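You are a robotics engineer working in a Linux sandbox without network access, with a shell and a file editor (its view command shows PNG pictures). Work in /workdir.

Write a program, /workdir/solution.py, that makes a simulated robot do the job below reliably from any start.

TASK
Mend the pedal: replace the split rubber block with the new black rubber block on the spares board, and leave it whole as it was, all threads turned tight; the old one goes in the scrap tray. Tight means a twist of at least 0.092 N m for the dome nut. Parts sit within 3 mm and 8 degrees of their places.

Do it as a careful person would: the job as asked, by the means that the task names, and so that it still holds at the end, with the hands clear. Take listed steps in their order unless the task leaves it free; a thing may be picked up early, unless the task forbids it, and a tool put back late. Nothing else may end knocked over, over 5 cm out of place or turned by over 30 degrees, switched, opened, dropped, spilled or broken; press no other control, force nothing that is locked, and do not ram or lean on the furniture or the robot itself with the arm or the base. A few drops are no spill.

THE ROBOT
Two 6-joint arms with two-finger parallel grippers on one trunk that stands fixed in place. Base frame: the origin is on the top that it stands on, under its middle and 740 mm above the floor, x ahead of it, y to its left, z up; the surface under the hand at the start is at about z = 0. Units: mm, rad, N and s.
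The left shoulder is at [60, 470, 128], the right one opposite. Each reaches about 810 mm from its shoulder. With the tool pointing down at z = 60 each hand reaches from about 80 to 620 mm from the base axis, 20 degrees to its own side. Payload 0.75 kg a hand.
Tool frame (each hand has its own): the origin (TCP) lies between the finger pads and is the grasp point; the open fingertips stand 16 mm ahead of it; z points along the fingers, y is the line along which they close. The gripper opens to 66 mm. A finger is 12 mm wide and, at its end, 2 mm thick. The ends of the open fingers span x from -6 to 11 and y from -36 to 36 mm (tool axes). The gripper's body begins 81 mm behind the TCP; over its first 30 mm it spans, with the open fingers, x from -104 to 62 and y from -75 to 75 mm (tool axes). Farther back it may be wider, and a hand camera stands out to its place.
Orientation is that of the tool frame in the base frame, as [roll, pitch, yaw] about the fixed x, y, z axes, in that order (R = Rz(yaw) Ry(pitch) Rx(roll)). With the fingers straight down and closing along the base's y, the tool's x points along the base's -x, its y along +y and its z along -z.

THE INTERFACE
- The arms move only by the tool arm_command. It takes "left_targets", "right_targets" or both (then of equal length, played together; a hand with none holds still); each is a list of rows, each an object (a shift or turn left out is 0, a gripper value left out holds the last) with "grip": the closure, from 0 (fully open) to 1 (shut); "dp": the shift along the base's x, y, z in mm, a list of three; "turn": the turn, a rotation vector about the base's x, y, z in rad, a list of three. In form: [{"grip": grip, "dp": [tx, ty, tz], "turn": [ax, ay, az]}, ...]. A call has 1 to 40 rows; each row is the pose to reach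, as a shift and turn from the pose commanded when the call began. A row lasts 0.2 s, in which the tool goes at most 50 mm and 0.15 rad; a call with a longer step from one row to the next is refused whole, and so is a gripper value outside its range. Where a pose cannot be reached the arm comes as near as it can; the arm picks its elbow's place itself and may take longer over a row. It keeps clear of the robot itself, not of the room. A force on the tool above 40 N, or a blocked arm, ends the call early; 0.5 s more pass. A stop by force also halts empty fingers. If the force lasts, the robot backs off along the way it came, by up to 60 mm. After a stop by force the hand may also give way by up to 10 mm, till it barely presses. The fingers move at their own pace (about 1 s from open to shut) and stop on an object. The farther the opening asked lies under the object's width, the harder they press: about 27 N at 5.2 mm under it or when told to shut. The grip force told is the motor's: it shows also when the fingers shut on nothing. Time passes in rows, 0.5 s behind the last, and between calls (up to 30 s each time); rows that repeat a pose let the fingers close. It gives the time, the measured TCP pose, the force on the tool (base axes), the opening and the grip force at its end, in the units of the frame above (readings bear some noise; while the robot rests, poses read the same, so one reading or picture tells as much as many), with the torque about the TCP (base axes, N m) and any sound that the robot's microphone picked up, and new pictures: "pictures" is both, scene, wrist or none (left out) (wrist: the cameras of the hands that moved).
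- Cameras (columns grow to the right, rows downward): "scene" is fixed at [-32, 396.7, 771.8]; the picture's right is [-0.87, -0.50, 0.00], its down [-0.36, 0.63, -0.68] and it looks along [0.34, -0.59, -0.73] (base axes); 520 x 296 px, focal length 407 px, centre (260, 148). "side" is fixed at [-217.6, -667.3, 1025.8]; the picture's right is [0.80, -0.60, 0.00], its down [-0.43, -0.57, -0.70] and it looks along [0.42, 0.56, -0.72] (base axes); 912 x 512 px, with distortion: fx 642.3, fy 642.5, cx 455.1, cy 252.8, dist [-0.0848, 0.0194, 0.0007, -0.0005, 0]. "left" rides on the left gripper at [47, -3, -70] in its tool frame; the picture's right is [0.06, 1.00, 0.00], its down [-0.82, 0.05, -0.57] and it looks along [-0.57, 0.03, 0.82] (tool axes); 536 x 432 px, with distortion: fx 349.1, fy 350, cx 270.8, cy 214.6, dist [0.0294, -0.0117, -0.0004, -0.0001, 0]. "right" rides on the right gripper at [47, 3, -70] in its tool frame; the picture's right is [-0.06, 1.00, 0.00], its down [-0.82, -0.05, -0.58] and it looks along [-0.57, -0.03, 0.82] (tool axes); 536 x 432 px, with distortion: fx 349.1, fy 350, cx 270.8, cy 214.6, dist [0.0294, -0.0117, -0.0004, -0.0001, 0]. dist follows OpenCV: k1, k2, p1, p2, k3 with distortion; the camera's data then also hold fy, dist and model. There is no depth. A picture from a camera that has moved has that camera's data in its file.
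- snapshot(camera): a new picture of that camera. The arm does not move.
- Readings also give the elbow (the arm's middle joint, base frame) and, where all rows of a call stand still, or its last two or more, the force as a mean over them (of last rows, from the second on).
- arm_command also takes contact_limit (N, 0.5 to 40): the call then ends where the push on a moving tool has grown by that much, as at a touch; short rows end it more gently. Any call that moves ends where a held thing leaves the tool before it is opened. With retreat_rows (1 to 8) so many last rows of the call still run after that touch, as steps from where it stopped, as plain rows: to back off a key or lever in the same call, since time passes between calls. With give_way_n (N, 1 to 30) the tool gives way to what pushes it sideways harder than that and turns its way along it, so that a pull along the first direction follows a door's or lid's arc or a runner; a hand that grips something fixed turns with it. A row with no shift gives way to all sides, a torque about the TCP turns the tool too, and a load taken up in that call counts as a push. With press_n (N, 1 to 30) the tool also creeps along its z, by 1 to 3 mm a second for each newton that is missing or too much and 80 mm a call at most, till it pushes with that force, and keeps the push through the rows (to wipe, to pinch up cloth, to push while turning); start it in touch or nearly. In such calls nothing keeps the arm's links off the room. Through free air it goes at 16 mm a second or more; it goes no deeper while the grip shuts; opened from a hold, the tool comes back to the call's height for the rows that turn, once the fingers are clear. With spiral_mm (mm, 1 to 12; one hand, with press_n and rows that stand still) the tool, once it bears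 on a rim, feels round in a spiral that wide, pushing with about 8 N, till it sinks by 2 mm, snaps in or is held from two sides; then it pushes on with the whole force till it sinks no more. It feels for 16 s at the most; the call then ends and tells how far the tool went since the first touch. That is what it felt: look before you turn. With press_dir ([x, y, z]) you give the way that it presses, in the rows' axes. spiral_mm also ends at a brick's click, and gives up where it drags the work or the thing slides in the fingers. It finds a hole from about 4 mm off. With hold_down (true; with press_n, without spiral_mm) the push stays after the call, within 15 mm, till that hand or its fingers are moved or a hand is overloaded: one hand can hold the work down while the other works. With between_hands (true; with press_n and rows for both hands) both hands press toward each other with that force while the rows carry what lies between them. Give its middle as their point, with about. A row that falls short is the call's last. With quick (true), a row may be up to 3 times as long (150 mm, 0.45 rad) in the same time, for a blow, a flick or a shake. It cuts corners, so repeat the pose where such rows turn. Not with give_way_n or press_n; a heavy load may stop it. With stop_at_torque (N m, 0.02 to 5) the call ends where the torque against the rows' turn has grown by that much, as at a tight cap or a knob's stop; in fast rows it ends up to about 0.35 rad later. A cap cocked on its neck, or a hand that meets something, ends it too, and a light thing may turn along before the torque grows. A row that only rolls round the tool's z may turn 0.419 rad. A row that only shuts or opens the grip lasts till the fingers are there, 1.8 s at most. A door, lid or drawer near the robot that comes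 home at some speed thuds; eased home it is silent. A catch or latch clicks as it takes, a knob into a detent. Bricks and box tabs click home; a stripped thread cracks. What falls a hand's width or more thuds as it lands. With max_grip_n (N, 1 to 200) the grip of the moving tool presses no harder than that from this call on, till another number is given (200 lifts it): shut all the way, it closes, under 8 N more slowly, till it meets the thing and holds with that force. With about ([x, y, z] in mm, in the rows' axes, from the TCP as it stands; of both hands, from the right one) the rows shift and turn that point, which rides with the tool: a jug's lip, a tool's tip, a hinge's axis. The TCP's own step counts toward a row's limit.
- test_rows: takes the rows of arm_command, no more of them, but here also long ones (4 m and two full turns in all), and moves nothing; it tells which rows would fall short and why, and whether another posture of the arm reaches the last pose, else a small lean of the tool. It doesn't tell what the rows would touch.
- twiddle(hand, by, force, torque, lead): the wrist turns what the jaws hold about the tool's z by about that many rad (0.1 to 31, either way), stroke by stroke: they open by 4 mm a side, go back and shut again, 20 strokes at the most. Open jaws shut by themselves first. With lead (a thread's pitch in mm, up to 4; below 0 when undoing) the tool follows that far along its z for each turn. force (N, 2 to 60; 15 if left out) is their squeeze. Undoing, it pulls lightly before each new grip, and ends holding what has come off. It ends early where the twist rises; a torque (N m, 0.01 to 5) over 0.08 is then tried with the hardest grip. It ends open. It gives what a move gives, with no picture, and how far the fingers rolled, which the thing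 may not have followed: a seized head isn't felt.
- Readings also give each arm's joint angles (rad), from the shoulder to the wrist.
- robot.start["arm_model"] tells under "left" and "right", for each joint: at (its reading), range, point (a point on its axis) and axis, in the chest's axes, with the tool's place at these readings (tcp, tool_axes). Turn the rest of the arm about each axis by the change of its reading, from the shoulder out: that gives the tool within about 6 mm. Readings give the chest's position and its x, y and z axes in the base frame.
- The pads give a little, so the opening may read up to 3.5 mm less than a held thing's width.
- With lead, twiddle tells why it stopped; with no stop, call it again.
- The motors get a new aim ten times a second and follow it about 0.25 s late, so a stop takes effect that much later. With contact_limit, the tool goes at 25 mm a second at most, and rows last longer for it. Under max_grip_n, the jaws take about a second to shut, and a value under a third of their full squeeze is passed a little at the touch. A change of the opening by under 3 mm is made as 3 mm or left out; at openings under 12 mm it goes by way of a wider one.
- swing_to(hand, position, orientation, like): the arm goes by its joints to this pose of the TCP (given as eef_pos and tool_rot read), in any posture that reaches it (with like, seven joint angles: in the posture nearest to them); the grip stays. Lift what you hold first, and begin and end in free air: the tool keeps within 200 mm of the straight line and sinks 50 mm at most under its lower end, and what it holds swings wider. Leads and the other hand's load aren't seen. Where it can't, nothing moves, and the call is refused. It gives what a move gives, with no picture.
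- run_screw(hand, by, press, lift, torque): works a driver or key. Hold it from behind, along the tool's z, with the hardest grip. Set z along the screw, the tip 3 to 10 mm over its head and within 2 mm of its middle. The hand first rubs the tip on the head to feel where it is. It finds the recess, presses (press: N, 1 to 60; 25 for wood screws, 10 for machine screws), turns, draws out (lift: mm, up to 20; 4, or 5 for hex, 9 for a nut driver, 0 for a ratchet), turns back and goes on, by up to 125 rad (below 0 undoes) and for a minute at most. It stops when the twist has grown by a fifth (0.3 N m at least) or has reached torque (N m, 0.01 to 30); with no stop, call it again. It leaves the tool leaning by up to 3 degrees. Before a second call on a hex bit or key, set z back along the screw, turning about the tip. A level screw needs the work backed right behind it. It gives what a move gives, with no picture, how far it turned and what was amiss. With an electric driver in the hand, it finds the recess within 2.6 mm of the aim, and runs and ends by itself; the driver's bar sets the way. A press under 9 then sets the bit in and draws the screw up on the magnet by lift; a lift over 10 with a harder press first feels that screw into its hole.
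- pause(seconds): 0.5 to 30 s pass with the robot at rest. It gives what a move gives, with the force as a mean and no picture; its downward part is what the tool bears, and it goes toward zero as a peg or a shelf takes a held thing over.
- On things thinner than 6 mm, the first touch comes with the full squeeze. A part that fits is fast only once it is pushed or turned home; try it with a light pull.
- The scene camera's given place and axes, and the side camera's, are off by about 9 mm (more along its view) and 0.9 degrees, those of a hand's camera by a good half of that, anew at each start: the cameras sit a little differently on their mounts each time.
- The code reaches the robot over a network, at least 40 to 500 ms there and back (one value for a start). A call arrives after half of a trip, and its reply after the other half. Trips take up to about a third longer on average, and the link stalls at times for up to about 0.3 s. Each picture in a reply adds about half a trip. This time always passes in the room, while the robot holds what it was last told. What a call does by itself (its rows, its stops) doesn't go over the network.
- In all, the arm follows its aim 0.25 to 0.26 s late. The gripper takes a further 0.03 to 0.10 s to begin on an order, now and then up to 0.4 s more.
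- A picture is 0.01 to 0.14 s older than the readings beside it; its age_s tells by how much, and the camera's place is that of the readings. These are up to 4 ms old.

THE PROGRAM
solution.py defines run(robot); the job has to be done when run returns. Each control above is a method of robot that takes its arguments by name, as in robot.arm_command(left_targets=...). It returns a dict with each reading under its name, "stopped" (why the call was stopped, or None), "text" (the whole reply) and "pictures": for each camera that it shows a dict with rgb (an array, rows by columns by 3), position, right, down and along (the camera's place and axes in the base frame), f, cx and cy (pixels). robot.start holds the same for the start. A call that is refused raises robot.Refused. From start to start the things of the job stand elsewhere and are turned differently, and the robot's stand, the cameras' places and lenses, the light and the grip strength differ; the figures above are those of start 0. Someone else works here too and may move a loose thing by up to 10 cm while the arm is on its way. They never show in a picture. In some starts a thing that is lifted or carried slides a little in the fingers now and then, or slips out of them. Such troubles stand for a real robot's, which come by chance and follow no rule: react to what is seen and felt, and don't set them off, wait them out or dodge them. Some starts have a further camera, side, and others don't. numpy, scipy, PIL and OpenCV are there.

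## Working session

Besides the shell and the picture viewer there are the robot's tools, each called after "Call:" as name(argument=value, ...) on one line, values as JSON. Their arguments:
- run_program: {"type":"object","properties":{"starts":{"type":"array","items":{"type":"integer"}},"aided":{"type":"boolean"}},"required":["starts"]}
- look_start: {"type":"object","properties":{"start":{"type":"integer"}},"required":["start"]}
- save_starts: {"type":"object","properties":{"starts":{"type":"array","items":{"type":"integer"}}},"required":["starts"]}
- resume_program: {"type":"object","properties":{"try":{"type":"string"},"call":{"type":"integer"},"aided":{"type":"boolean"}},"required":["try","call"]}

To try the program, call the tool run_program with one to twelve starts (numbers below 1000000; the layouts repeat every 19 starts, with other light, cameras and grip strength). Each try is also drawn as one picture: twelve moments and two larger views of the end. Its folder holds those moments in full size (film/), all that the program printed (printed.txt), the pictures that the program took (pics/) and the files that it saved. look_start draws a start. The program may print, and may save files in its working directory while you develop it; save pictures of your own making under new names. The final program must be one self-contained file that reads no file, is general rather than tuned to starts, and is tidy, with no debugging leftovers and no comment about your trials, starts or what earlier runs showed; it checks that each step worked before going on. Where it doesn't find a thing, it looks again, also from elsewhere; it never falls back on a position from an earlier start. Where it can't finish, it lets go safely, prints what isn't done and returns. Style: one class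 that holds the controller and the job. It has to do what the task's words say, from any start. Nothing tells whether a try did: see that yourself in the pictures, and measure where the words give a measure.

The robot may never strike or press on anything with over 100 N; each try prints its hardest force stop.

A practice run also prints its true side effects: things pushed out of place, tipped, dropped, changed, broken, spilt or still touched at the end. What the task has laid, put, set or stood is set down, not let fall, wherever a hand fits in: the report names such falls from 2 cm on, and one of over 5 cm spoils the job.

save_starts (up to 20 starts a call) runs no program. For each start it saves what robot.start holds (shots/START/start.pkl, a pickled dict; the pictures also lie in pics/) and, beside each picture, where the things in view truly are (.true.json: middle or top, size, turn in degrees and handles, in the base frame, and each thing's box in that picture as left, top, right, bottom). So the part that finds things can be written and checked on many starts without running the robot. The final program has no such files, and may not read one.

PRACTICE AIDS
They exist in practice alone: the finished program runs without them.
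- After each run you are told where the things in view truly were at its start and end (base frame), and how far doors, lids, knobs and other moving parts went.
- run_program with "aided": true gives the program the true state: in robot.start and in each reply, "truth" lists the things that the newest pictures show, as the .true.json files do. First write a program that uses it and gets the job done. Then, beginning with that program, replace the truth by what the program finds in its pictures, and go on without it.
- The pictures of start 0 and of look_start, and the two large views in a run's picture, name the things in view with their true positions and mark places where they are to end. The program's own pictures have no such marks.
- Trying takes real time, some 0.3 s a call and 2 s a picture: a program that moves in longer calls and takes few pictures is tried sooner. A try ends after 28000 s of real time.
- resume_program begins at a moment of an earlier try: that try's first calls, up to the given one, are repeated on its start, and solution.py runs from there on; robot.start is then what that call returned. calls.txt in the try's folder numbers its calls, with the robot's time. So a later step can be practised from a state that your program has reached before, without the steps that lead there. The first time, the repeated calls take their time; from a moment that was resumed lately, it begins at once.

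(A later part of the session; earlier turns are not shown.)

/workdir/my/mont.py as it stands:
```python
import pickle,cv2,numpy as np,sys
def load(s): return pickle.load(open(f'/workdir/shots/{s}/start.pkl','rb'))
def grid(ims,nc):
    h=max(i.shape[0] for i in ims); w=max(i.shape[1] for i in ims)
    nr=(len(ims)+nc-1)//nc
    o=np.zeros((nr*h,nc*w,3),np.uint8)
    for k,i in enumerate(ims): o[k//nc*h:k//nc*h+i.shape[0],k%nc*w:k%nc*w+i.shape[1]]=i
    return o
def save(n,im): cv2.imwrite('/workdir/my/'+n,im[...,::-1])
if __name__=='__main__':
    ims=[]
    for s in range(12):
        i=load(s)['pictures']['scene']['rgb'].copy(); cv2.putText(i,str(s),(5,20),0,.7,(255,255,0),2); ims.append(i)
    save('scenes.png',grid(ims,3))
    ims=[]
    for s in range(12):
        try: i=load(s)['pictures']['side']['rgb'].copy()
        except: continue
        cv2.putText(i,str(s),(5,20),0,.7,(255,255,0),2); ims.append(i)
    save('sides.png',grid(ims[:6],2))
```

View /workdir/my/scenes.png

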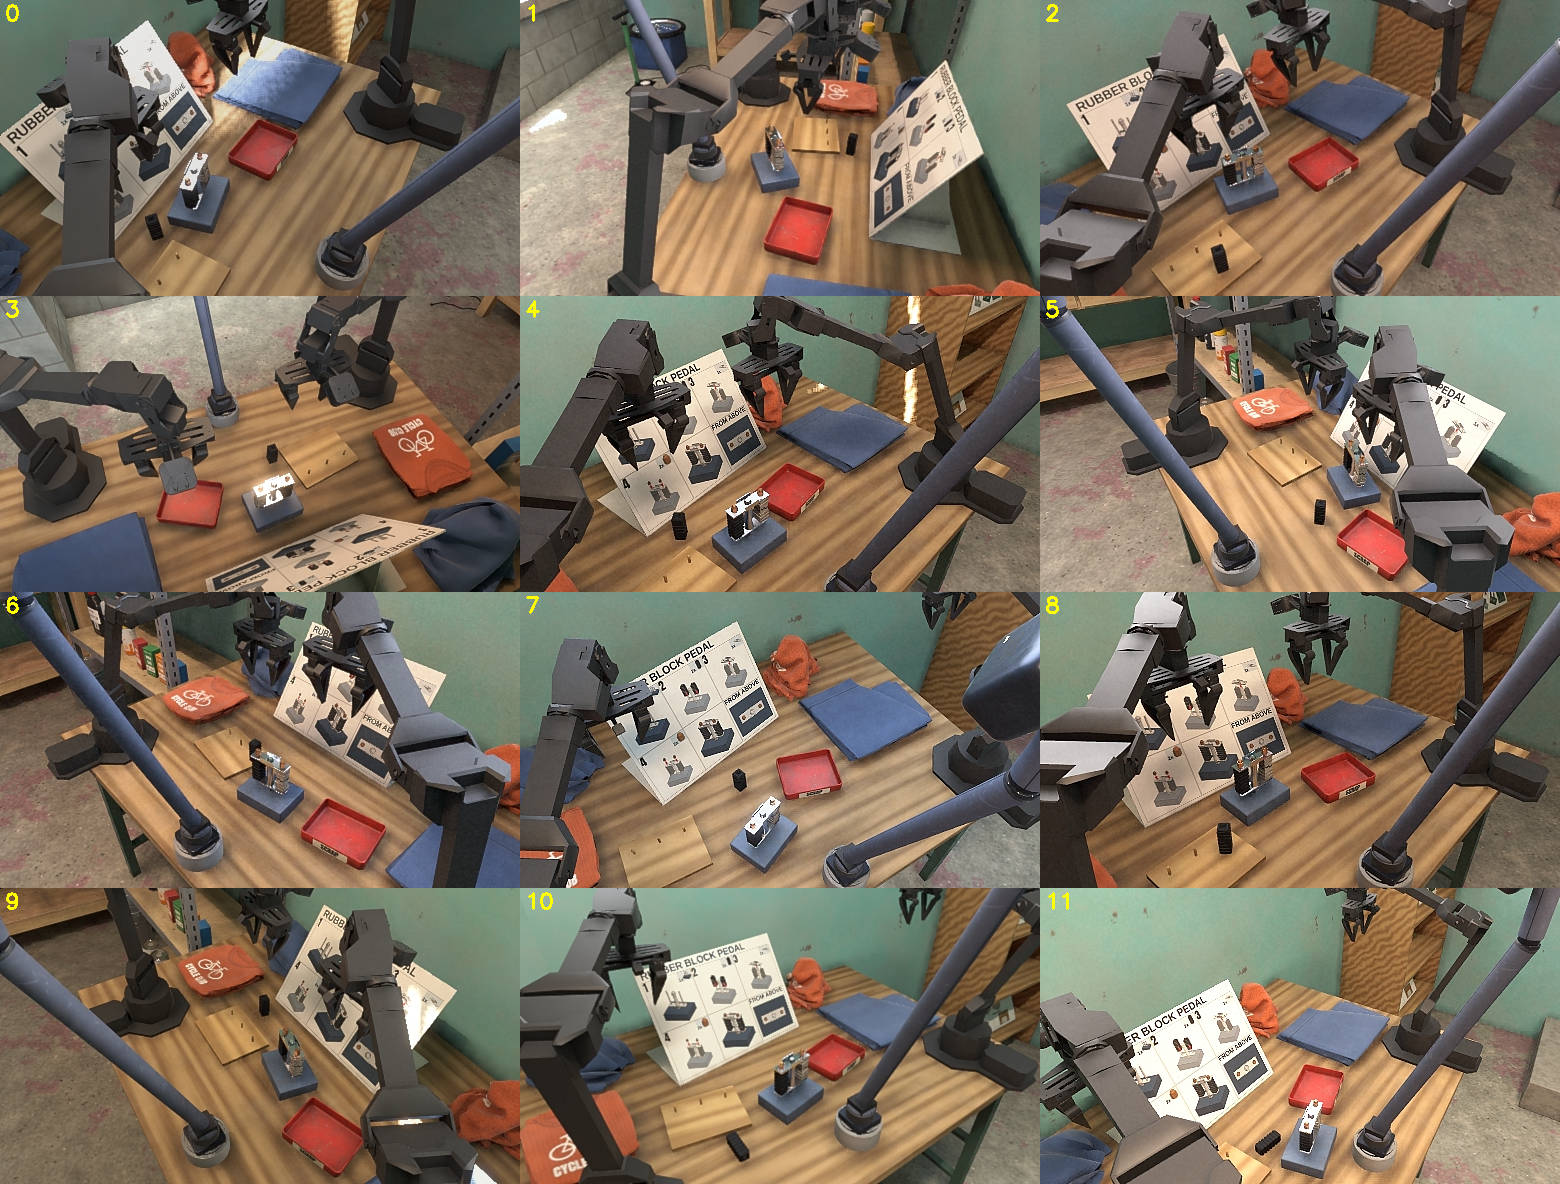

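View /workdir/my/sides.png

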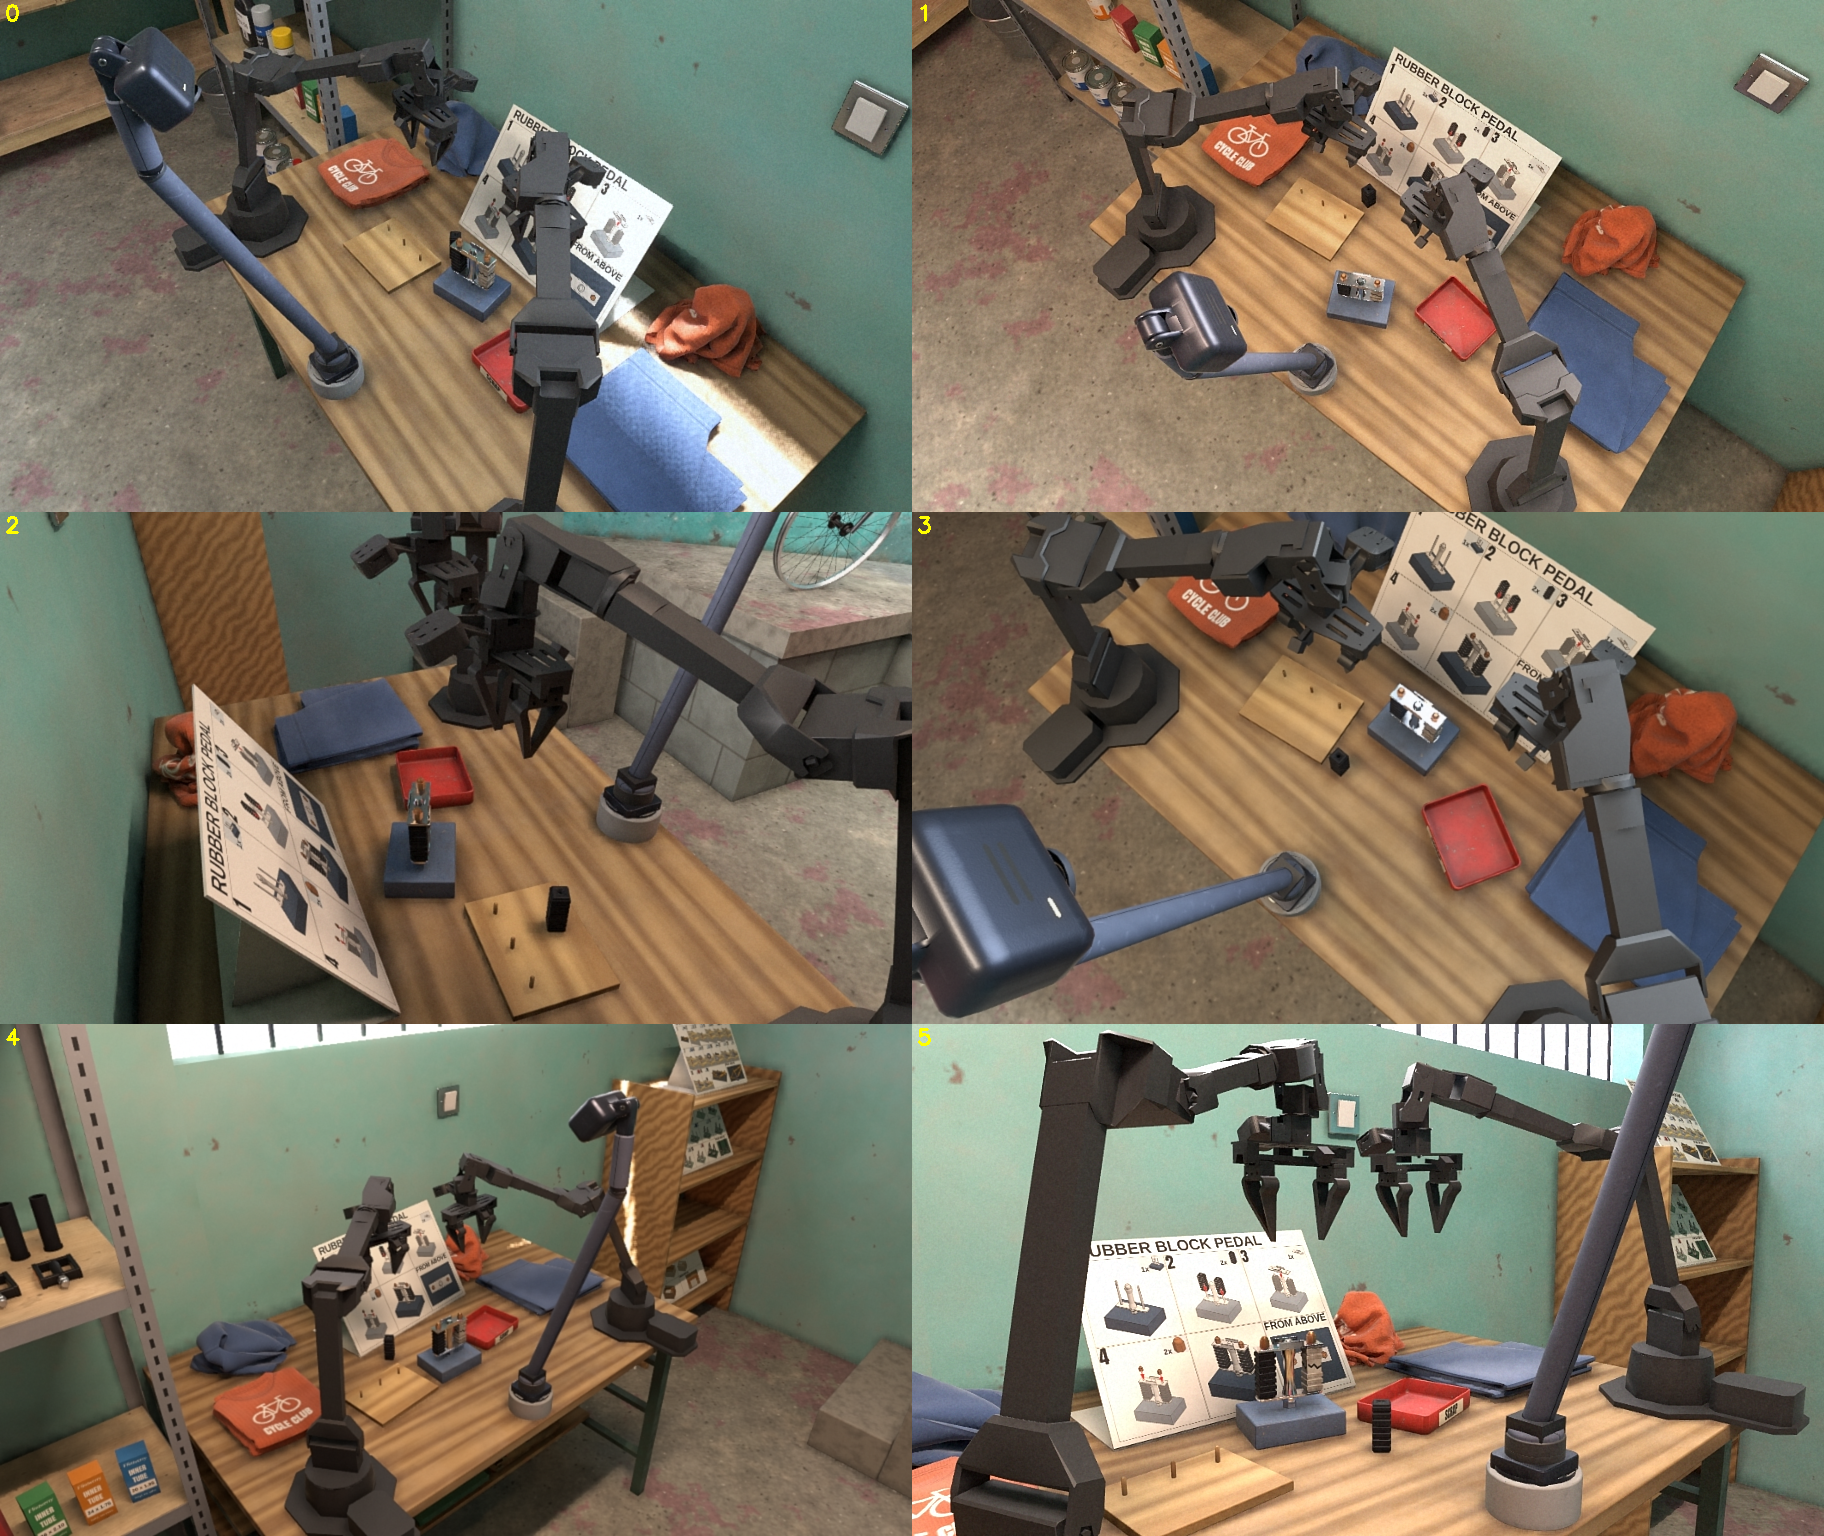

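```bash
cd /workdir; cat > my/z.py <<'E'
from mont import *
i=load(5)['pictures']['side']['rgb']
a=cv2.resize(i[200:512,150:600],None,fx=3.5,fy=3.5,interpolation=cv2.INTER_CUBIC)
save('z1.png',a)
ims=[]
for s in [0,2,3,5,8,12,13,14,18]:
    for c in ['left']:
        i=load(s)['pictures'][c]['rgb'].copy(); cv2.putText(i,str(s),(5,20),0,.7,(255,255,0),2); ims.append(i)
save('z2.png',grid(ims,3))
E
cd my; python3 z.py
```

```text
(no output)
```

View /workdir/my/z1.png

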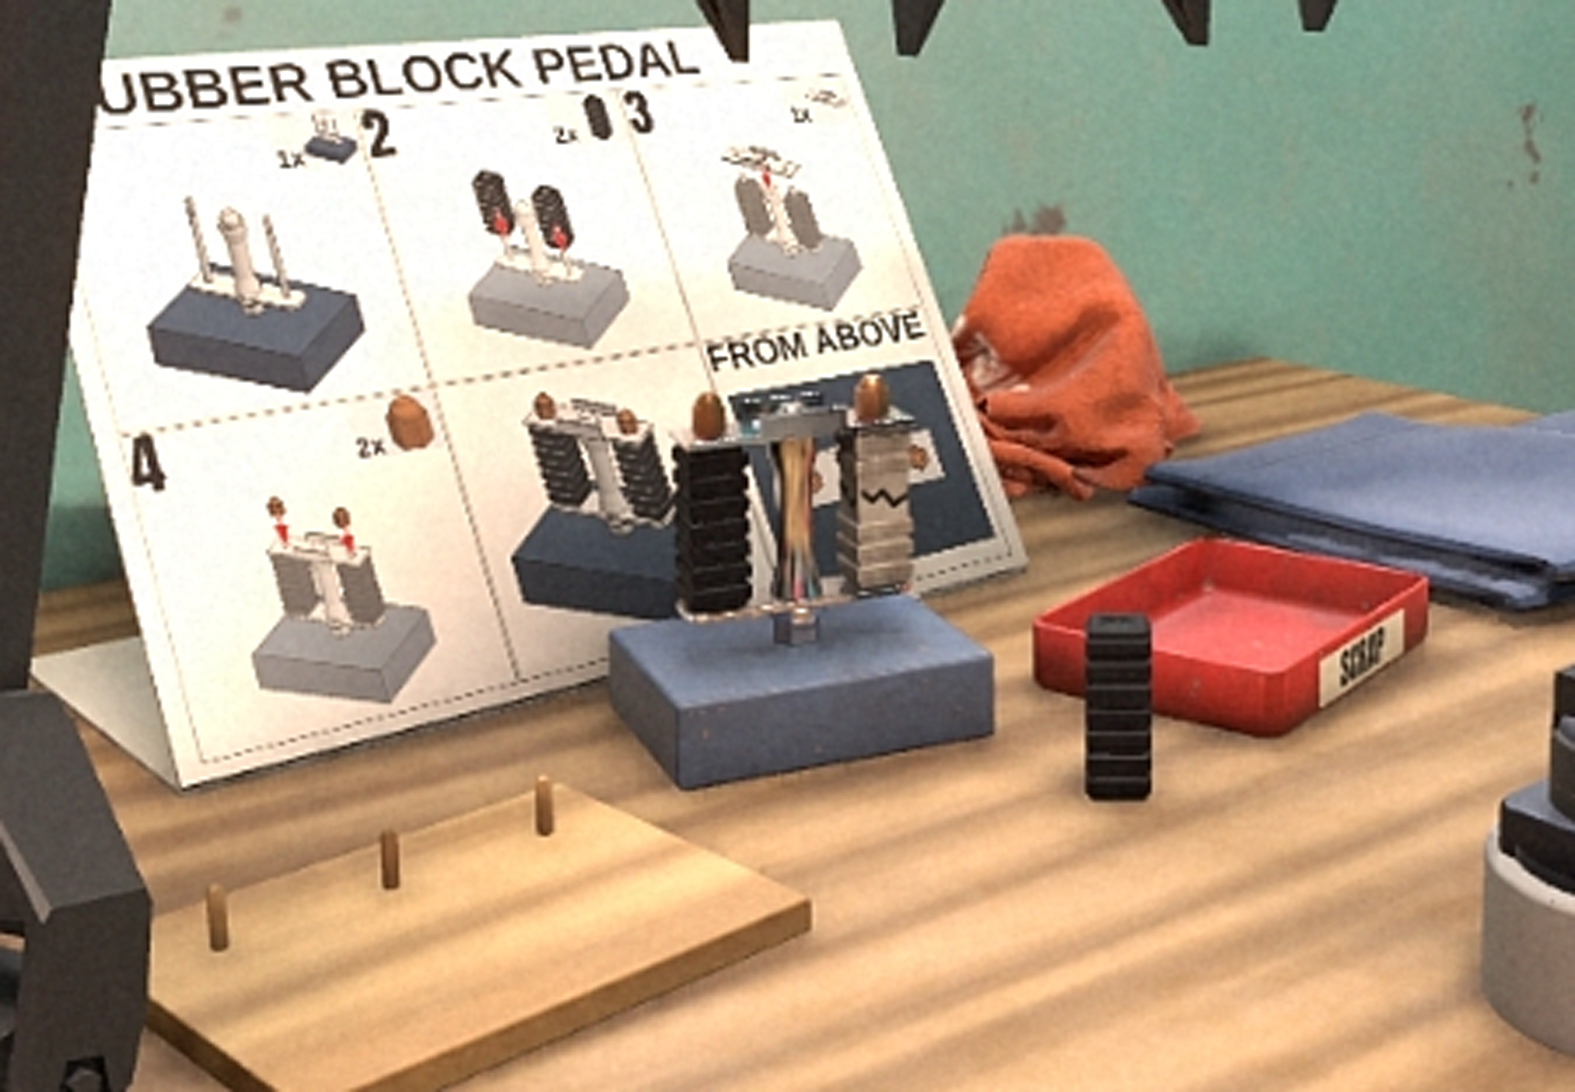

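View /workdir/my/z2.png

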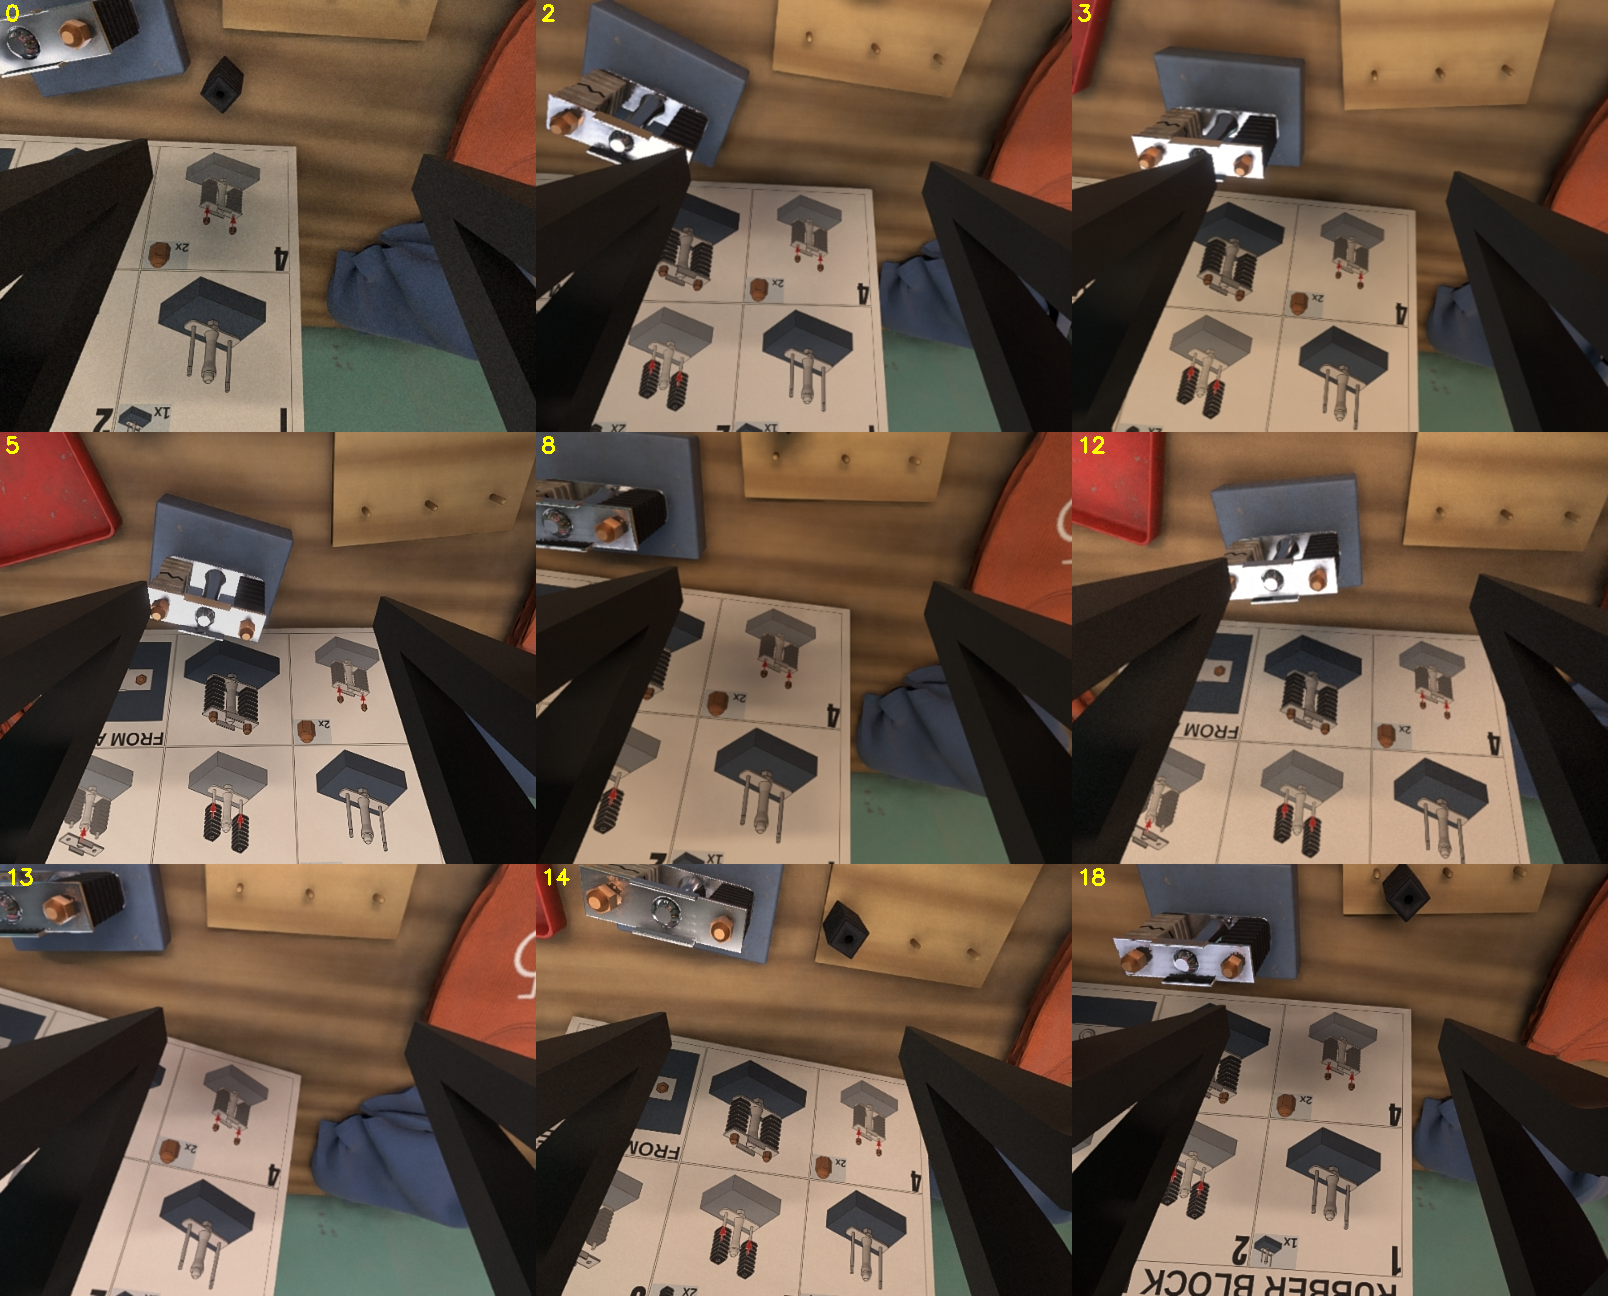

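```bash
cd /workdir; cat > my/kin.py <<'E'
import numpy as np,pickle,json
from scipy.spatial.transform import Rotation as Rot
from scipy.optimize import least_squares
class Arm:
    def __init__(s,m,chest):
        s.at=np.array(m['at']); s.rng=np.array(m['range']); s.pt=np.array(m['point'])+chest; s.ax=np.array(m['axis'])
        s.T0=np.eye(4); s.T0[:3,:3]=Rot.from_matrix(np.array(m['tool_axes']).T).as_matrix(); s.T0[:3,3]=np.array(m['tcp'])+chest
    def fk(s,q):
        T=np.eye(4)
        for i in range(7):
            if i==2: continue
            R=Rot.from_rotvec(s.ax[i]/np.linalg.norm(s.ax[i])*(q[i]-s.at[i])).as_matrix()
            A=np.eye(4);A[:3,:3]=R;A[:3,3]=s.pt[i]-R@s.pt[i]; T=T@A
        return T@s.T0
def truth(s):
    th={}
    for c in ['scene','side','left','right']:
        try: d=json.load(open(f'/workdir/shots/{s}/pics/000_{c}.true.json'))
        except: continue
        for t in d['things']:
            if 'centre' in t: th[(t['name'],tuple(t['centre']))]=t
            elif 'top' in t: th[(t['name']+' top',tuple(t['top']))]=dict(t,centre=t['top'],name=t['name']+' top')
    return list(th.values())
if __name__=='__main__':
    d=pickle.load(open('/workdir/shots/0/start.pkl','rb'))
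    for h in ['left','right']:
        a=Arm(d['arm_model'][h],np.array(d['chest position']))
        P=a.pt
        print(h,np.linalg.norm(P[3]-P[1]),np.linalg.norm(P[5]-P[3]),np.linalg.norm(a.T0[:3,3]-P[5]))
        print(a.fk(np.zeros(7)).round(2))
    for s in range(19):
        o=[]
        for t in truth(s):
            if t['name'] in('dome nut','scrap tray top') or (t['name']=='black rubber block' and t['centre'][2]<60):
                c=np.array(t['centre'][:2]); o.append((t['name'][:5],-c[1],int(np.linalg.norm(c-[60,470])),int(np.linalg.norm(c-[60,-470]))))
        print(s,[(a,c,d) for a,b,c,d in sorted(o)])
E
python3 my/kin.py
```

```text
left 305.90204314453337 299.9960833077659 199.7185269322804
[[  1.     0.    -0.   119.68]
 [ -0.     1.    -0.   469.87]
 [  0.     0.     1.   927.86]
 [  0.     0.     0.     1.  ]]
right 305.90478910929136 299.9756990157703 199.71627374853563
[[   1.     -0.     -0.    119.68]
 [   0.      1.      0.   -470.11]
 [   0.     -0.      1.    927.84]
 [   0.      0.      0.      1.  ]]
0 [('black', 461, 666), ('dome ', 495, 579), ('dome ', 561, 530), ('scrap', 697, 355)]
1 [('black', 457, 698), ('dome ', 438, 525), ('dome ', 504, 474), ('scrap', 678, 364)]
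2 [('black', 362, 639), ('dome ', 561, 553), ('dome ', 602, 487), ('scrap', 724, 312)]
3 [('black', 426, 559), ('dome ', 505, 585), ('dome ', 564, 526), ('scrap', 674, 349)]
4 [('black', 456, 671), ('dome ', 441, 568), ('dome ', 504, 504), ('scrap', 650, 403)]
5 [('black', 485, 510), ('dome ', 485, 643), ('dome ', 528, 579), ('scrap', 632, 422)]
6 [('black', 404, 635), ('dome ', 453, 533), ('dome ', 520, 473), ('scrap', 679, 346)]
7 [('black', 462, 621), ('dome ', 339, 619), ('dome ', 407, 562), ('scrap', 582, 442)]
8 [('black', 371, 663), ('dome ', 504, 593), ('dome ', 560, 533), ('scrap', 674, 351)]
9 [('black', 329, 800), ('dome ', 429, 602), ('dome ', 481, 535), ('scrap', 613, 386)]
10 [('black', 233, 712), ('dome ', 387, 573), ('dome ', 455, 510), ('scrap', 622, 380)]
11 [('black', 391, 606), ('dome ', 368, 580), ('dome ', 436, 517), ('scrap', 599, 395)]
12 [('black', 518, 470), ('dome ', 488, 597), ('dome ', 550, 541), ('scrap', 666, 369)]
13 [('black', 296, 706), ('dome ', 485, 582), ('dome ', 546, 525), ('scrap', 680, 356)]
14 [('black', 411, 651), ('dome ', 477, 563), ('dome ', 532, 497), ('scrap', 685, 348)]
15 [('black', 469, 586), ('dome ', 565, 481), ('dome ', 622, 416), ('scrap', 761, 285)]
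16 [('black', 290, 855), ('dome ', 340, 621), ('dome ', 389, 558), ('scrap', 564, 414)]
17 [('black', 393, 653), ('dome ', 511, 585), ('dome ', 574, 534), ('scrap', 672, 361)]
18 [('black', 378, 707), ('dome ', 500, 615), ('dome ', 558, 558), ('scrap', 634, 380)]
```

```bash
cd /workdir; cat > solution.py <<'E'
import numpy as np, pickle, os, sys
from scipy.spatial.transform import Rotation as Rot
def rv(v): return Rot.from_rotvec(v).as_matrix()
DOWN=np.diag([-1.,1,-1])
def down(yaw,lean=0): return rv([0,0,yaw])@DOWN@rv([0,lean,0])
class X:
    def __init__(s,r):
        s.r=r; s.last=r.start; s.log=[('start',{},r.start)]
        s.cmd={h:s.pose(h) for h in('left','right')}
    def pose(s,h): return np.array(s.last[h+'_eef_pos']),Rot.from_euler('xyz',s.last[h+'_tool_rot']).as_matrix()
    def call(s,n,**k):
        o=getattr(s.r,n)(**k); s.log.append((n,k,o))
        if 'left_eef_pos' in o: s.last=o
        return o
    def go(s,h,p,R,grip=None,step=30,hold=1,**k):
        p0,R0=s.cmd[h]; d=np.array(p)-p0; w=Rot.from_matrix(R@R0.T).as_rotvec()
        n=int(max(np.linalg.norm(d)/step,np.linalg.norm(w)/.14))+1
        rows=[dict(dp=(d*min(1,i/n)).tolist(),turn=(w*min(1,i/n)).tolist()) for i in range(1,n+1+hold)]
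        if grip is not None:
            for r in rows: r['grip']=grip
        o=s.call('arm_command',**{h+'_targets':rows},**k); s.cmd[h]=(np.array(p,float),R)
        q,Q=s.pose(h)
        print(h,'t',o['t'],'err',(q-p).round(1),np.degrees(Rot.from_matrix(Q@R.T).as_rotvec()).round(2),'F',o[h+'_wrist_force'],o[h+'_wrist_torque'],o['stopped'],o[h+'_width'])
        return o
def run(robot):
    print(os.getcwd(),os.path.exists('/workdir/my/kin.py'),os.cpu_count())
    x=X(robot)
    try:
        T=robot.start['truth']
        if isinstance(T,dict): T=T['things']
        H=[t for t in T if t['name']=='pedal holder'][0]
        c=np.array(H['centre']); yaw=np.radians(H['yaw']+90)
        o=x.go('right',[250,-350,300],down(0)); print(o['text'])
        h='left'
        for g in (0,.3,.6,.8,1,0):
            x.go(h,x.cmd[h][0],x.cmd[h][1],grip=g,pictures='wrist')
        for dx,dy,z,yw,lean in [(0,0,260,0,0),(0,0,200,0,0),(0,0,170,0,0),(0,34,170,0,0),(0,34,150,0,0),(0,34,170,0,0),(0,-34,170,0,0),(0,-34,150,0,0),(0,0,180,-.8,0),(0,0,180,-1.57,0),(0,0,180,-1.57,.4),(0,70,140,-1.57,.6),(0,0,220,0,0),(30,0,180,0,-.4),(0,0,220,0,0),(-60,0,170,0,0),(-100,0,130,0,0),(-100,0,220,0,0),(0,0,260,.8,0),(0,0,180,.8,0),(0,0,260,0,0)]:
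            p=c*[1,1,0]+rv([0,0,yaw])@[dx,dy,z]
            x.go(h,p,down(yaw+yw,lean),pictures='wrist')
        p=x.cmd[h][0].copy()
        for ax in range(3):
            for d in [1,1,1,1,1,1,-1,-1,-1,-1,-1,-1]:
                p[ax]+=d; x.go(h,p,x.cmd[h][1],hold=0)
    finally:
        pickle.dump(x.log,open('log.pkl','wb'))
E
```

```text
(no output)
```

Call:
run_program(starts=[4], aided=true)

```text
start 4: the program ran to its end; ended at 76 s after 64 calls; force stops 0; side effects: none; picture: runs/002_start4/film.png
truly, at the start (base frame, mm): pedal holder middle [243.0, 34.0, 67.0], turned -91.0 degrees; black rubber block middle [243.0, 68.0, 88.0], turned -91.0 degrees; black rubber block middle [364.0, 129.0, 33.0], turned 45.0 degrees; pedal end plate middle [243.0, 34.0, 126.0], turned -91.0 degrees; dome nut middle [243.0, 68.0, 132.0], turned -91.0 degrees; dome nut middle [242.0, 0.0, 132.0], turned -91.0 degrees; split rubber block middle [242.0, 0.0, 88.0], turned -91.0 degrees; scrap tray top [290.0, -138.0, 4.0], turned -80.0 degrees; scrap tray middle [290.0, -138.0, 15.0], turned -80.0 degrees; spares board middle [243.0, 216.0, 16.0], turned -83.0 degrees; pedal leaflet middle [538.0, -8.0, 133.0], turned -82.0 degrees; folded orange t-shirt middle [359.0, 457.0, 31.0], turned -89.0 degrees; folded orange t-shirt middle [368.0, 462.0, 10.0], turned -91.0 degrees
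truly, at the end (base frame, mm): pedal holder middle [243.0, 34.0, 67.0], turned -91.0 degrees; black rubber block middle [243.0, 68.0, 88.0], turned -91.0 degrees; black rubber block middle [364.0, 129.0, 33.0], turned 45.0 degrees; pedal end plate middle [243.0, 34.0, 126.0], turned -90.0 degrees; dome nut middle [243.0, 68.0, 132.0], turned -91.0 degrees; dome nut middle [242.0, 0.0, 132.0], turned -91.0 degrees; split rubber block middle [242.0, 0.0, 88.0], turned -91.0 degrees; scrap tray top [290.0, -138.0, 4.0], turned -80.0 degrees; scrap tray middle [290.0, -138.0, 15.0], turned -80.0 degrees; spares board middle [243.0, 216.0, 16.0], turned -83.0 degrees; folded blue shorts middle [361.0, -460.0, 24.0], turned -89.0 degrees; folded blue shorts middle [367.0, -454.0, 8.0], turned -91.0 degrees; pedal leaflet middle [538.0, -8.0, 133.0], turned -82.0 degrees
.8, 0.8] [0.07, 0.03, 0.02] None 65.5
left t 56.7 err [ 1.  -0.7 -4. ] [ 0.55 -0.18  0.11] F [1.9, -4.0, 3.6] [0.09, 0.03, -0.02] None 65.5
left t 57.5 err [ 0.8 -1.2 -6. ] [ 0.78 -0.13  0.11] F [1.8, -4.2, 2.5] [0.09, -0.01, -0.02] None 65.5
left t 58.3 err [ 0.8 -1.9 -8.1] [ 1.12 -0.02  0.11] F [1.1, -5.2, 2.7] [0.1, 0.02, 0.02] None 65.5
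left t 59.2 err [ 0.7 -3.  -9.3] [ 1.18 -0.02  0.11] F [1.3, -4.9, 2.7] [0.09, 0.03, 0.01] None 65.5
left t 60.0 err [  0.4  -3.4 -11.5] [1.53 0.15 0.1 ] F [2.0, -5.5, 2.4] [0.11, 0.05, 0.03] None 65.5
left t 60.8 err [  0.3  -3.9 -13.7] [1.7  0.26 0.1 ] F [2.5, -6.2, 2.3] [0.1, 0.04, 0.0] None 65.5
left t 61.6 err [  0.5  -2.5 -13.4] [1.7  0.26 0.1 ] F [0.1, -3.1, 1.0] [0.08, 0.01, 0.03] None 65.5
left t 62.5 err [  0.5  -1.7 -11.5] [1.53 0.2  0.1 ] F [-0.7, 1.4, -2.1] [-0.08, -0.02, 0.01] None 65.5
left t 63.3 err [  0.5  -1.2 -10.1] [1.24 0.04 0.11] F [-1.1, 2.1, -1.2] [-0.06, -0.1, 0.01] None 65.5
left t 64.2 err [ 0.6 -0.5 -8.3] [ 1.12 -0.02  0.11] F [-0.9, 3.0, -2.1] [-0.05, -0.03, -0.02] None 65.5
left t 65.2 err [ 0.5  0.3 -4.5] [ 0.66 -0.24  0.11] F [-2.0, 4.1, -2.5] [-0.08, -0.08, -0.03] None 65.5
left t 66.0 err [ 0.6  1.1 -3.3] [ 0.49 -0.18  0.11] F [-2.0, 3.5, -3.1] [-0.07, -0.05, 0.0] None 65.5
left t 67.0 err [ 0.5  0.9 -3.5] [ 0.49 -0.29  0.11] F [-1.3, 4.7, -3.7] [-0.08, -0.03, 0.0] None 65.5
left t 67.8 err [ 0.1  1.2 -1.7] [ 0.32 -0.29  0.11] F [-1.9, 4.8, -3.9] [-0.08, -0.05, -0.01] None 65.5
left t 68.7 err [ 0.2  1.6 -1.5] [ 0.32 -0.29  0.11] F [-2.2, 6.0, -2.7] [-0.09, -0.04, -0.02] None 65.5
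left t 69.5 err [-0.2  1.6 -1.7] [ 0.32 -0.29  0.11] F [-1.8, 4.9, -2.4] [-0.1, -0.04, -0.01] None 65.5
left t 70.3 err [-0.3  0.6  0.8] [-0.03 -0.46  0.11] F [-2.4, 5.1, -3.2] [-0.08, -0.03, -0.01] None 65.5
left t 71.2 err [-0.4  0.8  0.1] [ 0.08 -0.4   0.11] F [-3.1, 5.3, -3.8] [-0.06, -0.05, 0.0] None 65.5
left t 72.0 err [-0.5  0.7  1.2] [-0.03 -0.4   0.11] F [-0.3, 1.3, 0.4] [0.04, -0.02, 0.01] None 65.5
left t 72.9 err [-0.5  0.6  2.1] [-0.03 -0.4   0.11] F [-1.3, 2.0, -0.7] [0.07, 0.01, -0.03] None 65.5
left t 73.7 err [-0.4  0.2  1.9] [-0.1  -0.46  0.11] F [0.9, -1.4, 1.9] [0.04, 0.03, 0.0] None 65.5
left t 74.5 err [-0.4  0.1  0.9] [ 0.08 -0.4  -0.01] F [0.3, -2.9, 1.8] [0.09, 0.06, -0.01] None 65.5
left t 75.3 err [-0.3 -0.3 -0.6] [ 0.32 -0.29 -0.01] F [1.4, -3.4, 1.8] [0.08, 0.02, -0.01] None 65.5
left t 76.2 err [-0.2 -0.5  0.1] [ 0.2  -0.29 -0.01] F [1.0, -2.6, 1.9] [0.11, 0.04, 0.02] None 65.5
```

```bash
cd /workdir; ls runs/002_start4 | head -20; ls runs/002_start4/pics | head; head -70 runs/002_start4/printed.txt | cut -c1-170; head -5 runs/002_start4/calls.txt | cut -c1-300
```

```text
calls.txt
film
film.png
log.pkl
pics
printed.txt
solution.py
000_left.json
000_left.png
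000_right.json
000_right.png
000_scene.json
000_scene.png
000_side.json
000_side.png
002_left.json
002_left.png
/workdir/runs/002_start4 True 2
right t 2.8 err [3.5 1.7 6.6] [ 0.38  0.11 -0.03] F [2.6, 1.8, 2.0] [0.05, -0.14, -0.02] None 66.1
t: 2.8
left_eef_pos: [307.5, 176.4, 291.0]
left_tool_rot: [3.133, -0.007, -3.141]
left_wrist_force: [-0.6, 0.2, -0.2]
left_wrist_torque: [-0.07, -0.06, -0.01]
left_width: 66.1
left_gripper_force: 0.1
left_joint angles: [0.871, 0.12, 0.0, 1.208, 0.002, 1.826, 0.869]
left_elbow: [121.1, 396.8, 419.1]
right_eef_pos: [253.5, -348.3, 306.6]
right_tool_rot: [3.135, -0.002, 3.141]
right_wrist_force: [2.6, 1.8, 2.0]
right_wrist_torque: [0.05, -0.14, -0.02]
right_width: 66.1
right_gripper_force: 0.1
right_joint angles: [0.555, -0.398, 0.0, 1.702, 0.007, 1.836, 0.557]
right_elbow: [7.9, -502.1, 428.0]
right joints allow a turn about the tool's z of: [2.443, -3.491]
chest position: [0.1, -0.1, 127.8]
chest axes: [[1.0, 0.0, 0.0], [0.0, 1.0, 0.0], [0.0, 0.0, 1.0]]
left t 3.9 err [ 0.  -0.2  0.3] [ 0.   -0.11  0.  ] F [0.1, 1.1, -0.9] [-0.06, -0.03, -0.03] None 66.1
left t 5.2 err [ 0.  -0.3  0.4] [ 0.   -0.11  0.  ] F [-0.8, 0.1, -0.9] [-0.06, -0.04, -0.03] None 45.8
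left t 6.5 err [ 0.  -0.3  0.5] [ 0.   -0.11  0.  ] F [0.0, -0.5, 0.6] [-0.04, 0.01, -0.02] None 25.9
left t 7.8 err [ 0.  -0.3  0.4] [ 0.   -0.11  0.  ] F [-0.1, 0.9, -0.1] [-0.03, 0.02, 0.01] None 12.9
left t 9.1 err [ 0.  -0.4  0.4] [ 0.   -0.11  0.  ] F [-0.5, 0.0, 0.1] [-0.01, 0.03, -0.01] None 0.0
left t 10.9 err [ 0.  -0.4  0.5] [-0.   -0.11 -0.13] F [-1.0, 0.8, -1.6] [-0.08, -0.01, 0.0] None 65.5
left t 13.0 err [-2.4  2.4  0.6] [ 0.08 -0.4  -0.18] F [-2.3, 5.0, -3.9] [-0.1, -0.02, -0.07] None 65.5
left t 14.7 err [ -0.8  -2.1 -13.4] [ 1.76  0.31 -0.3 ] F [2.2, -5.5, 2.9] [0.07, 0.04, -0.01] None 65.5
left t 15.9 err [ -1.   -0.2 -10.5] [ 1.3   0.09 -0.3 ] F [1.9, -5.6, 3.4] [0.02, 0.03, -0.03] None 65.5
left t 17.2 err [ -2.1  -0.7 -11.3] [ 1.59  0.26 -0.13] F [2.0, -4.7, 0.3] [0.08, 0.05, 0.02] None 65.5
left t 18.4 err [-2.6  0.6  0.3] [-0.03 -0.52 -0.12] F [0.3, -1.9, 8.6] [-0.11, 0.06, -0.05] None 65.1
left t 19.4 err [-2.9  1.9 -7.6] [ 0.78 -0.13 -0.06] F [-0.4, 2.0, -0.4] [-0.1, -0.03, 0.01] None 65.5
left t 20.9 err [-1.5  3.6 -0.3] [ 0.02 -0.52 -0.12] F [-1.4, 5.6, -2.2] [-0.09, 0.0, -0.03] None 65.5
left t 22.0 err [-1.1  1.6  5. ] [-0.45 -0.56 -0.12] F [0.0, -0.2, 0.8] [0.05, 0.04, 0.02] None 65.5
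left t 24.1 err [  0.5  -2.2 -13.2] [1.1  0.59 0.22] F [0.7, -4.9, -0.8] [-0.07, -0.05, 0.01] None 65.5
left t 26.2 err [ -0.8   1.2 -10.9] [1.51 1.56 0.36] F [-0.8, 0.6, -2.2] [-0.08, -0.06, 0.02] None 65.5
left t 27.7 err [-0.5  0.9  0.3] [-0.04  1.19  0.44] F [-1.2, 4.2, -0.3] [-0.06, -0.03, 0.01] None 65.5
left t 29.2 err [ -1.3   0.1 -11.4] [1.59 1.77 0.35] F [2.6, -5.4, -0.1] [0.06, 0.11, 0.02] None 65.5
left t 32.5 err [  1.6  -0.8 -13.4] [ 1.31  0.61 -0.19] F [3.1, -5.3, 1.5] [0.08, 0.08, -0.02] None 65.5
left t 34.0 err [  0.1   0.2 -13.6] [ 1.79  0.59 -0.13] F [1.1, -5.5, 1.3] [0.09, 0.08, 0.03] None 65.5
left t 35.5 err [-2.1  2.   0.2] [ 0.02 -0.52 -0.01] F [-1.9, 5.4, -2.3] [-0.05, -0.04, 0.0] None 65.5
left t 37.0 err [  0.7   1.5 -10.1] [ 1.58  0.09 -0.12] F [1.6, -4.4, 0.8] [0.12, 0.02, 0.01] None 65.5
left t 38.3 err [-0.3  2.3 -9.9] [ 1.58 -0.14 -0.12] F [1.4, -3.9, -0.1] [0.11, 0.06, -0.01] None 65.5
left t 40.0 err [  0.7  -0.9 -10.9] [ 1.52 -0.14 -0.01] F [0.1, 0.7, -2.3] [-0.08, 0.03, -0.01] None 65.5
left t 42.1 err [-1.6 -0.3 -0.2] [ 0.75 -0.63 -0.45] F [-2.7, 5.3, -3.1] [-0.07, -0.08, -0.01] None 65.5
left t 43.6 err [  0.2  -1.1 -12.8] [ 2.33  0.05 -0.43] F [1.6, -6.7, 1.0] [0.08, -0.01, -0.02] None 65.5
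left t 45.7 err [-1.3  1.5  0.2] [-0.04 -0.52  0.22] F [-1.9, 6.0, -3.5] [-0.09, -0.03, -0.03] None 65.5
left t 46.6 err [-2.2  1.5  0.3] [-0.04 -0.52  0.22] F [-2.1, 5.3, -3.2] [-0.11, -0.04, 0.03] None 65.5
left t 47.4 err [-2.5  1.5  1.1] [-0.04 -0.52  0.22] F [-1.6, 5.5, -3.7] [-0.09, -0.05, 0.0] None 65.5
left t 48.3 err [-2.5  1.5  0.7] [-0.04 -0.52  0.22] F [-2.7, 4.6, -3.3] [-0.1, -0.04, 0.03] None 65.5
left t 49.1 err [-2.3  1.   0.4] [-0.04 -0.52  0.22] F [-2.3, 4.9, -4.2] [-0.09, -0.03, 0.05] None 65.5
left t 49.9 err [-1.8  1.3  1.1] [-0.04 -0.52  0.22] F [-2.3, 5.5, -3.4] [-0.07, -0.07, 0.03] None 65.5
left t 50.7 err [-2.5  1.3  0.6] [ 0.08 -0.52  0.22] F [-2.3, 5.6, -2.8] [-0.07, -0.05, 0.03] None 65.5
left t 51.6 err [-1.1  1.3  0.4] [ 0.08 -0.52  0.22] F [-2.8, 4.8, -3.1] [-0.06, -0.06, 0.06] None 65.5
left t 52.4 err [0.  1.3 0.4] [ 0.08 -0.52  0.22] F [-0.3, 2.2, -2.1] [0.01, -0.03, 0.02] None 65.5
left t 53.4 err [1.  1.2 0.4] [ 0.08 -0.52  0.22] F [-1.7, 2.9, -3.1] [-0.08, -0.07, -0.02] None 65.5
left t 54.2 err [1.  0.6 0.1] [ 0.08 -0.4   0.11] F [0.0, -2.3, 1.5] [0.06, -0.01, 0.0] None 65.5
left t 55.0 err [ 0.9  0.1 -0.2] [ 0.08 -0.4   0.11] F [-1.0, 0.0, 0.7] [-0.02, -0.04, 0.02] None 65.5
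left t 55.8 err [ 1.7  0.  -0.3] [ 0.2  -0.4   0.11] F [1.6, -1.8, 0.8] [0.07, 0.03, 0.02] None 65.5
left t 56.7 err [ 1.  -0.7 -4. ] [ 0.55 -0.18  0.11] F [1.9, -4.0, 3.6] [0.09, 0.03, -0.02] None 65.5
left t 57.5 err [ 0.8 -1.2 -6. ] [ 0.78 -0.13  0.11] F [1.8, -4.2, 2.5] [0.09, -0.01, -0.02] None 65.5
left t 58.3 err [ 0.8 -1.9 -8.1] [ 1.12 -0.02  0.11] F [1.1, -5.2, 2.7] [0.1, 0.02, 0.02] None 65.5
left t 59.2 err [ 0.7 -3.  -9.3] [ 1.18 -0.02  0.11] F [1.3, -4.9, 2.7] [0.09, 0.03, 0.01] None 65.5
left t 60.0 err [  0.4  -3.4 -11.5] [1.53 0.15 0.1 ] F [2.0, -5.5, 2.4] [0.11, 0.05, 0.03] None 65.5
left t 60.8 err [  0.3  -3.9 -13.7] [1.7  0.26 0.1 ] F [2.5, -6.2, 2.3] [0.1, 0.04, 0.0] None 65.5
left t 61.6 err [  0.5  -2.5 -13.4] [1.7  0.26 0.1 ] F [0.1, -3.1, 1.0] [0.08, 0.01, 0.03] None 65.5
left t 62.5 err [  0.5  -1.7 -11.5] [1.53 0.2  0.1 ] F [-0.7, 1.4, -2.1] [-0.08, -0.02, 0.01] None 65.5
left t 63.3 err [  0.5  -1.2 -10.1] [1.24 0.04 0.11] F [-1.1, 2.1, -1.2] [-0.06, -0.1, 0.01] None 65.5
1 2.8 s arm_command
2 3.9 s arm_command
3 5.2 s arm_command
4 6.5 s arm_command
5 7.8 s arm_command
```

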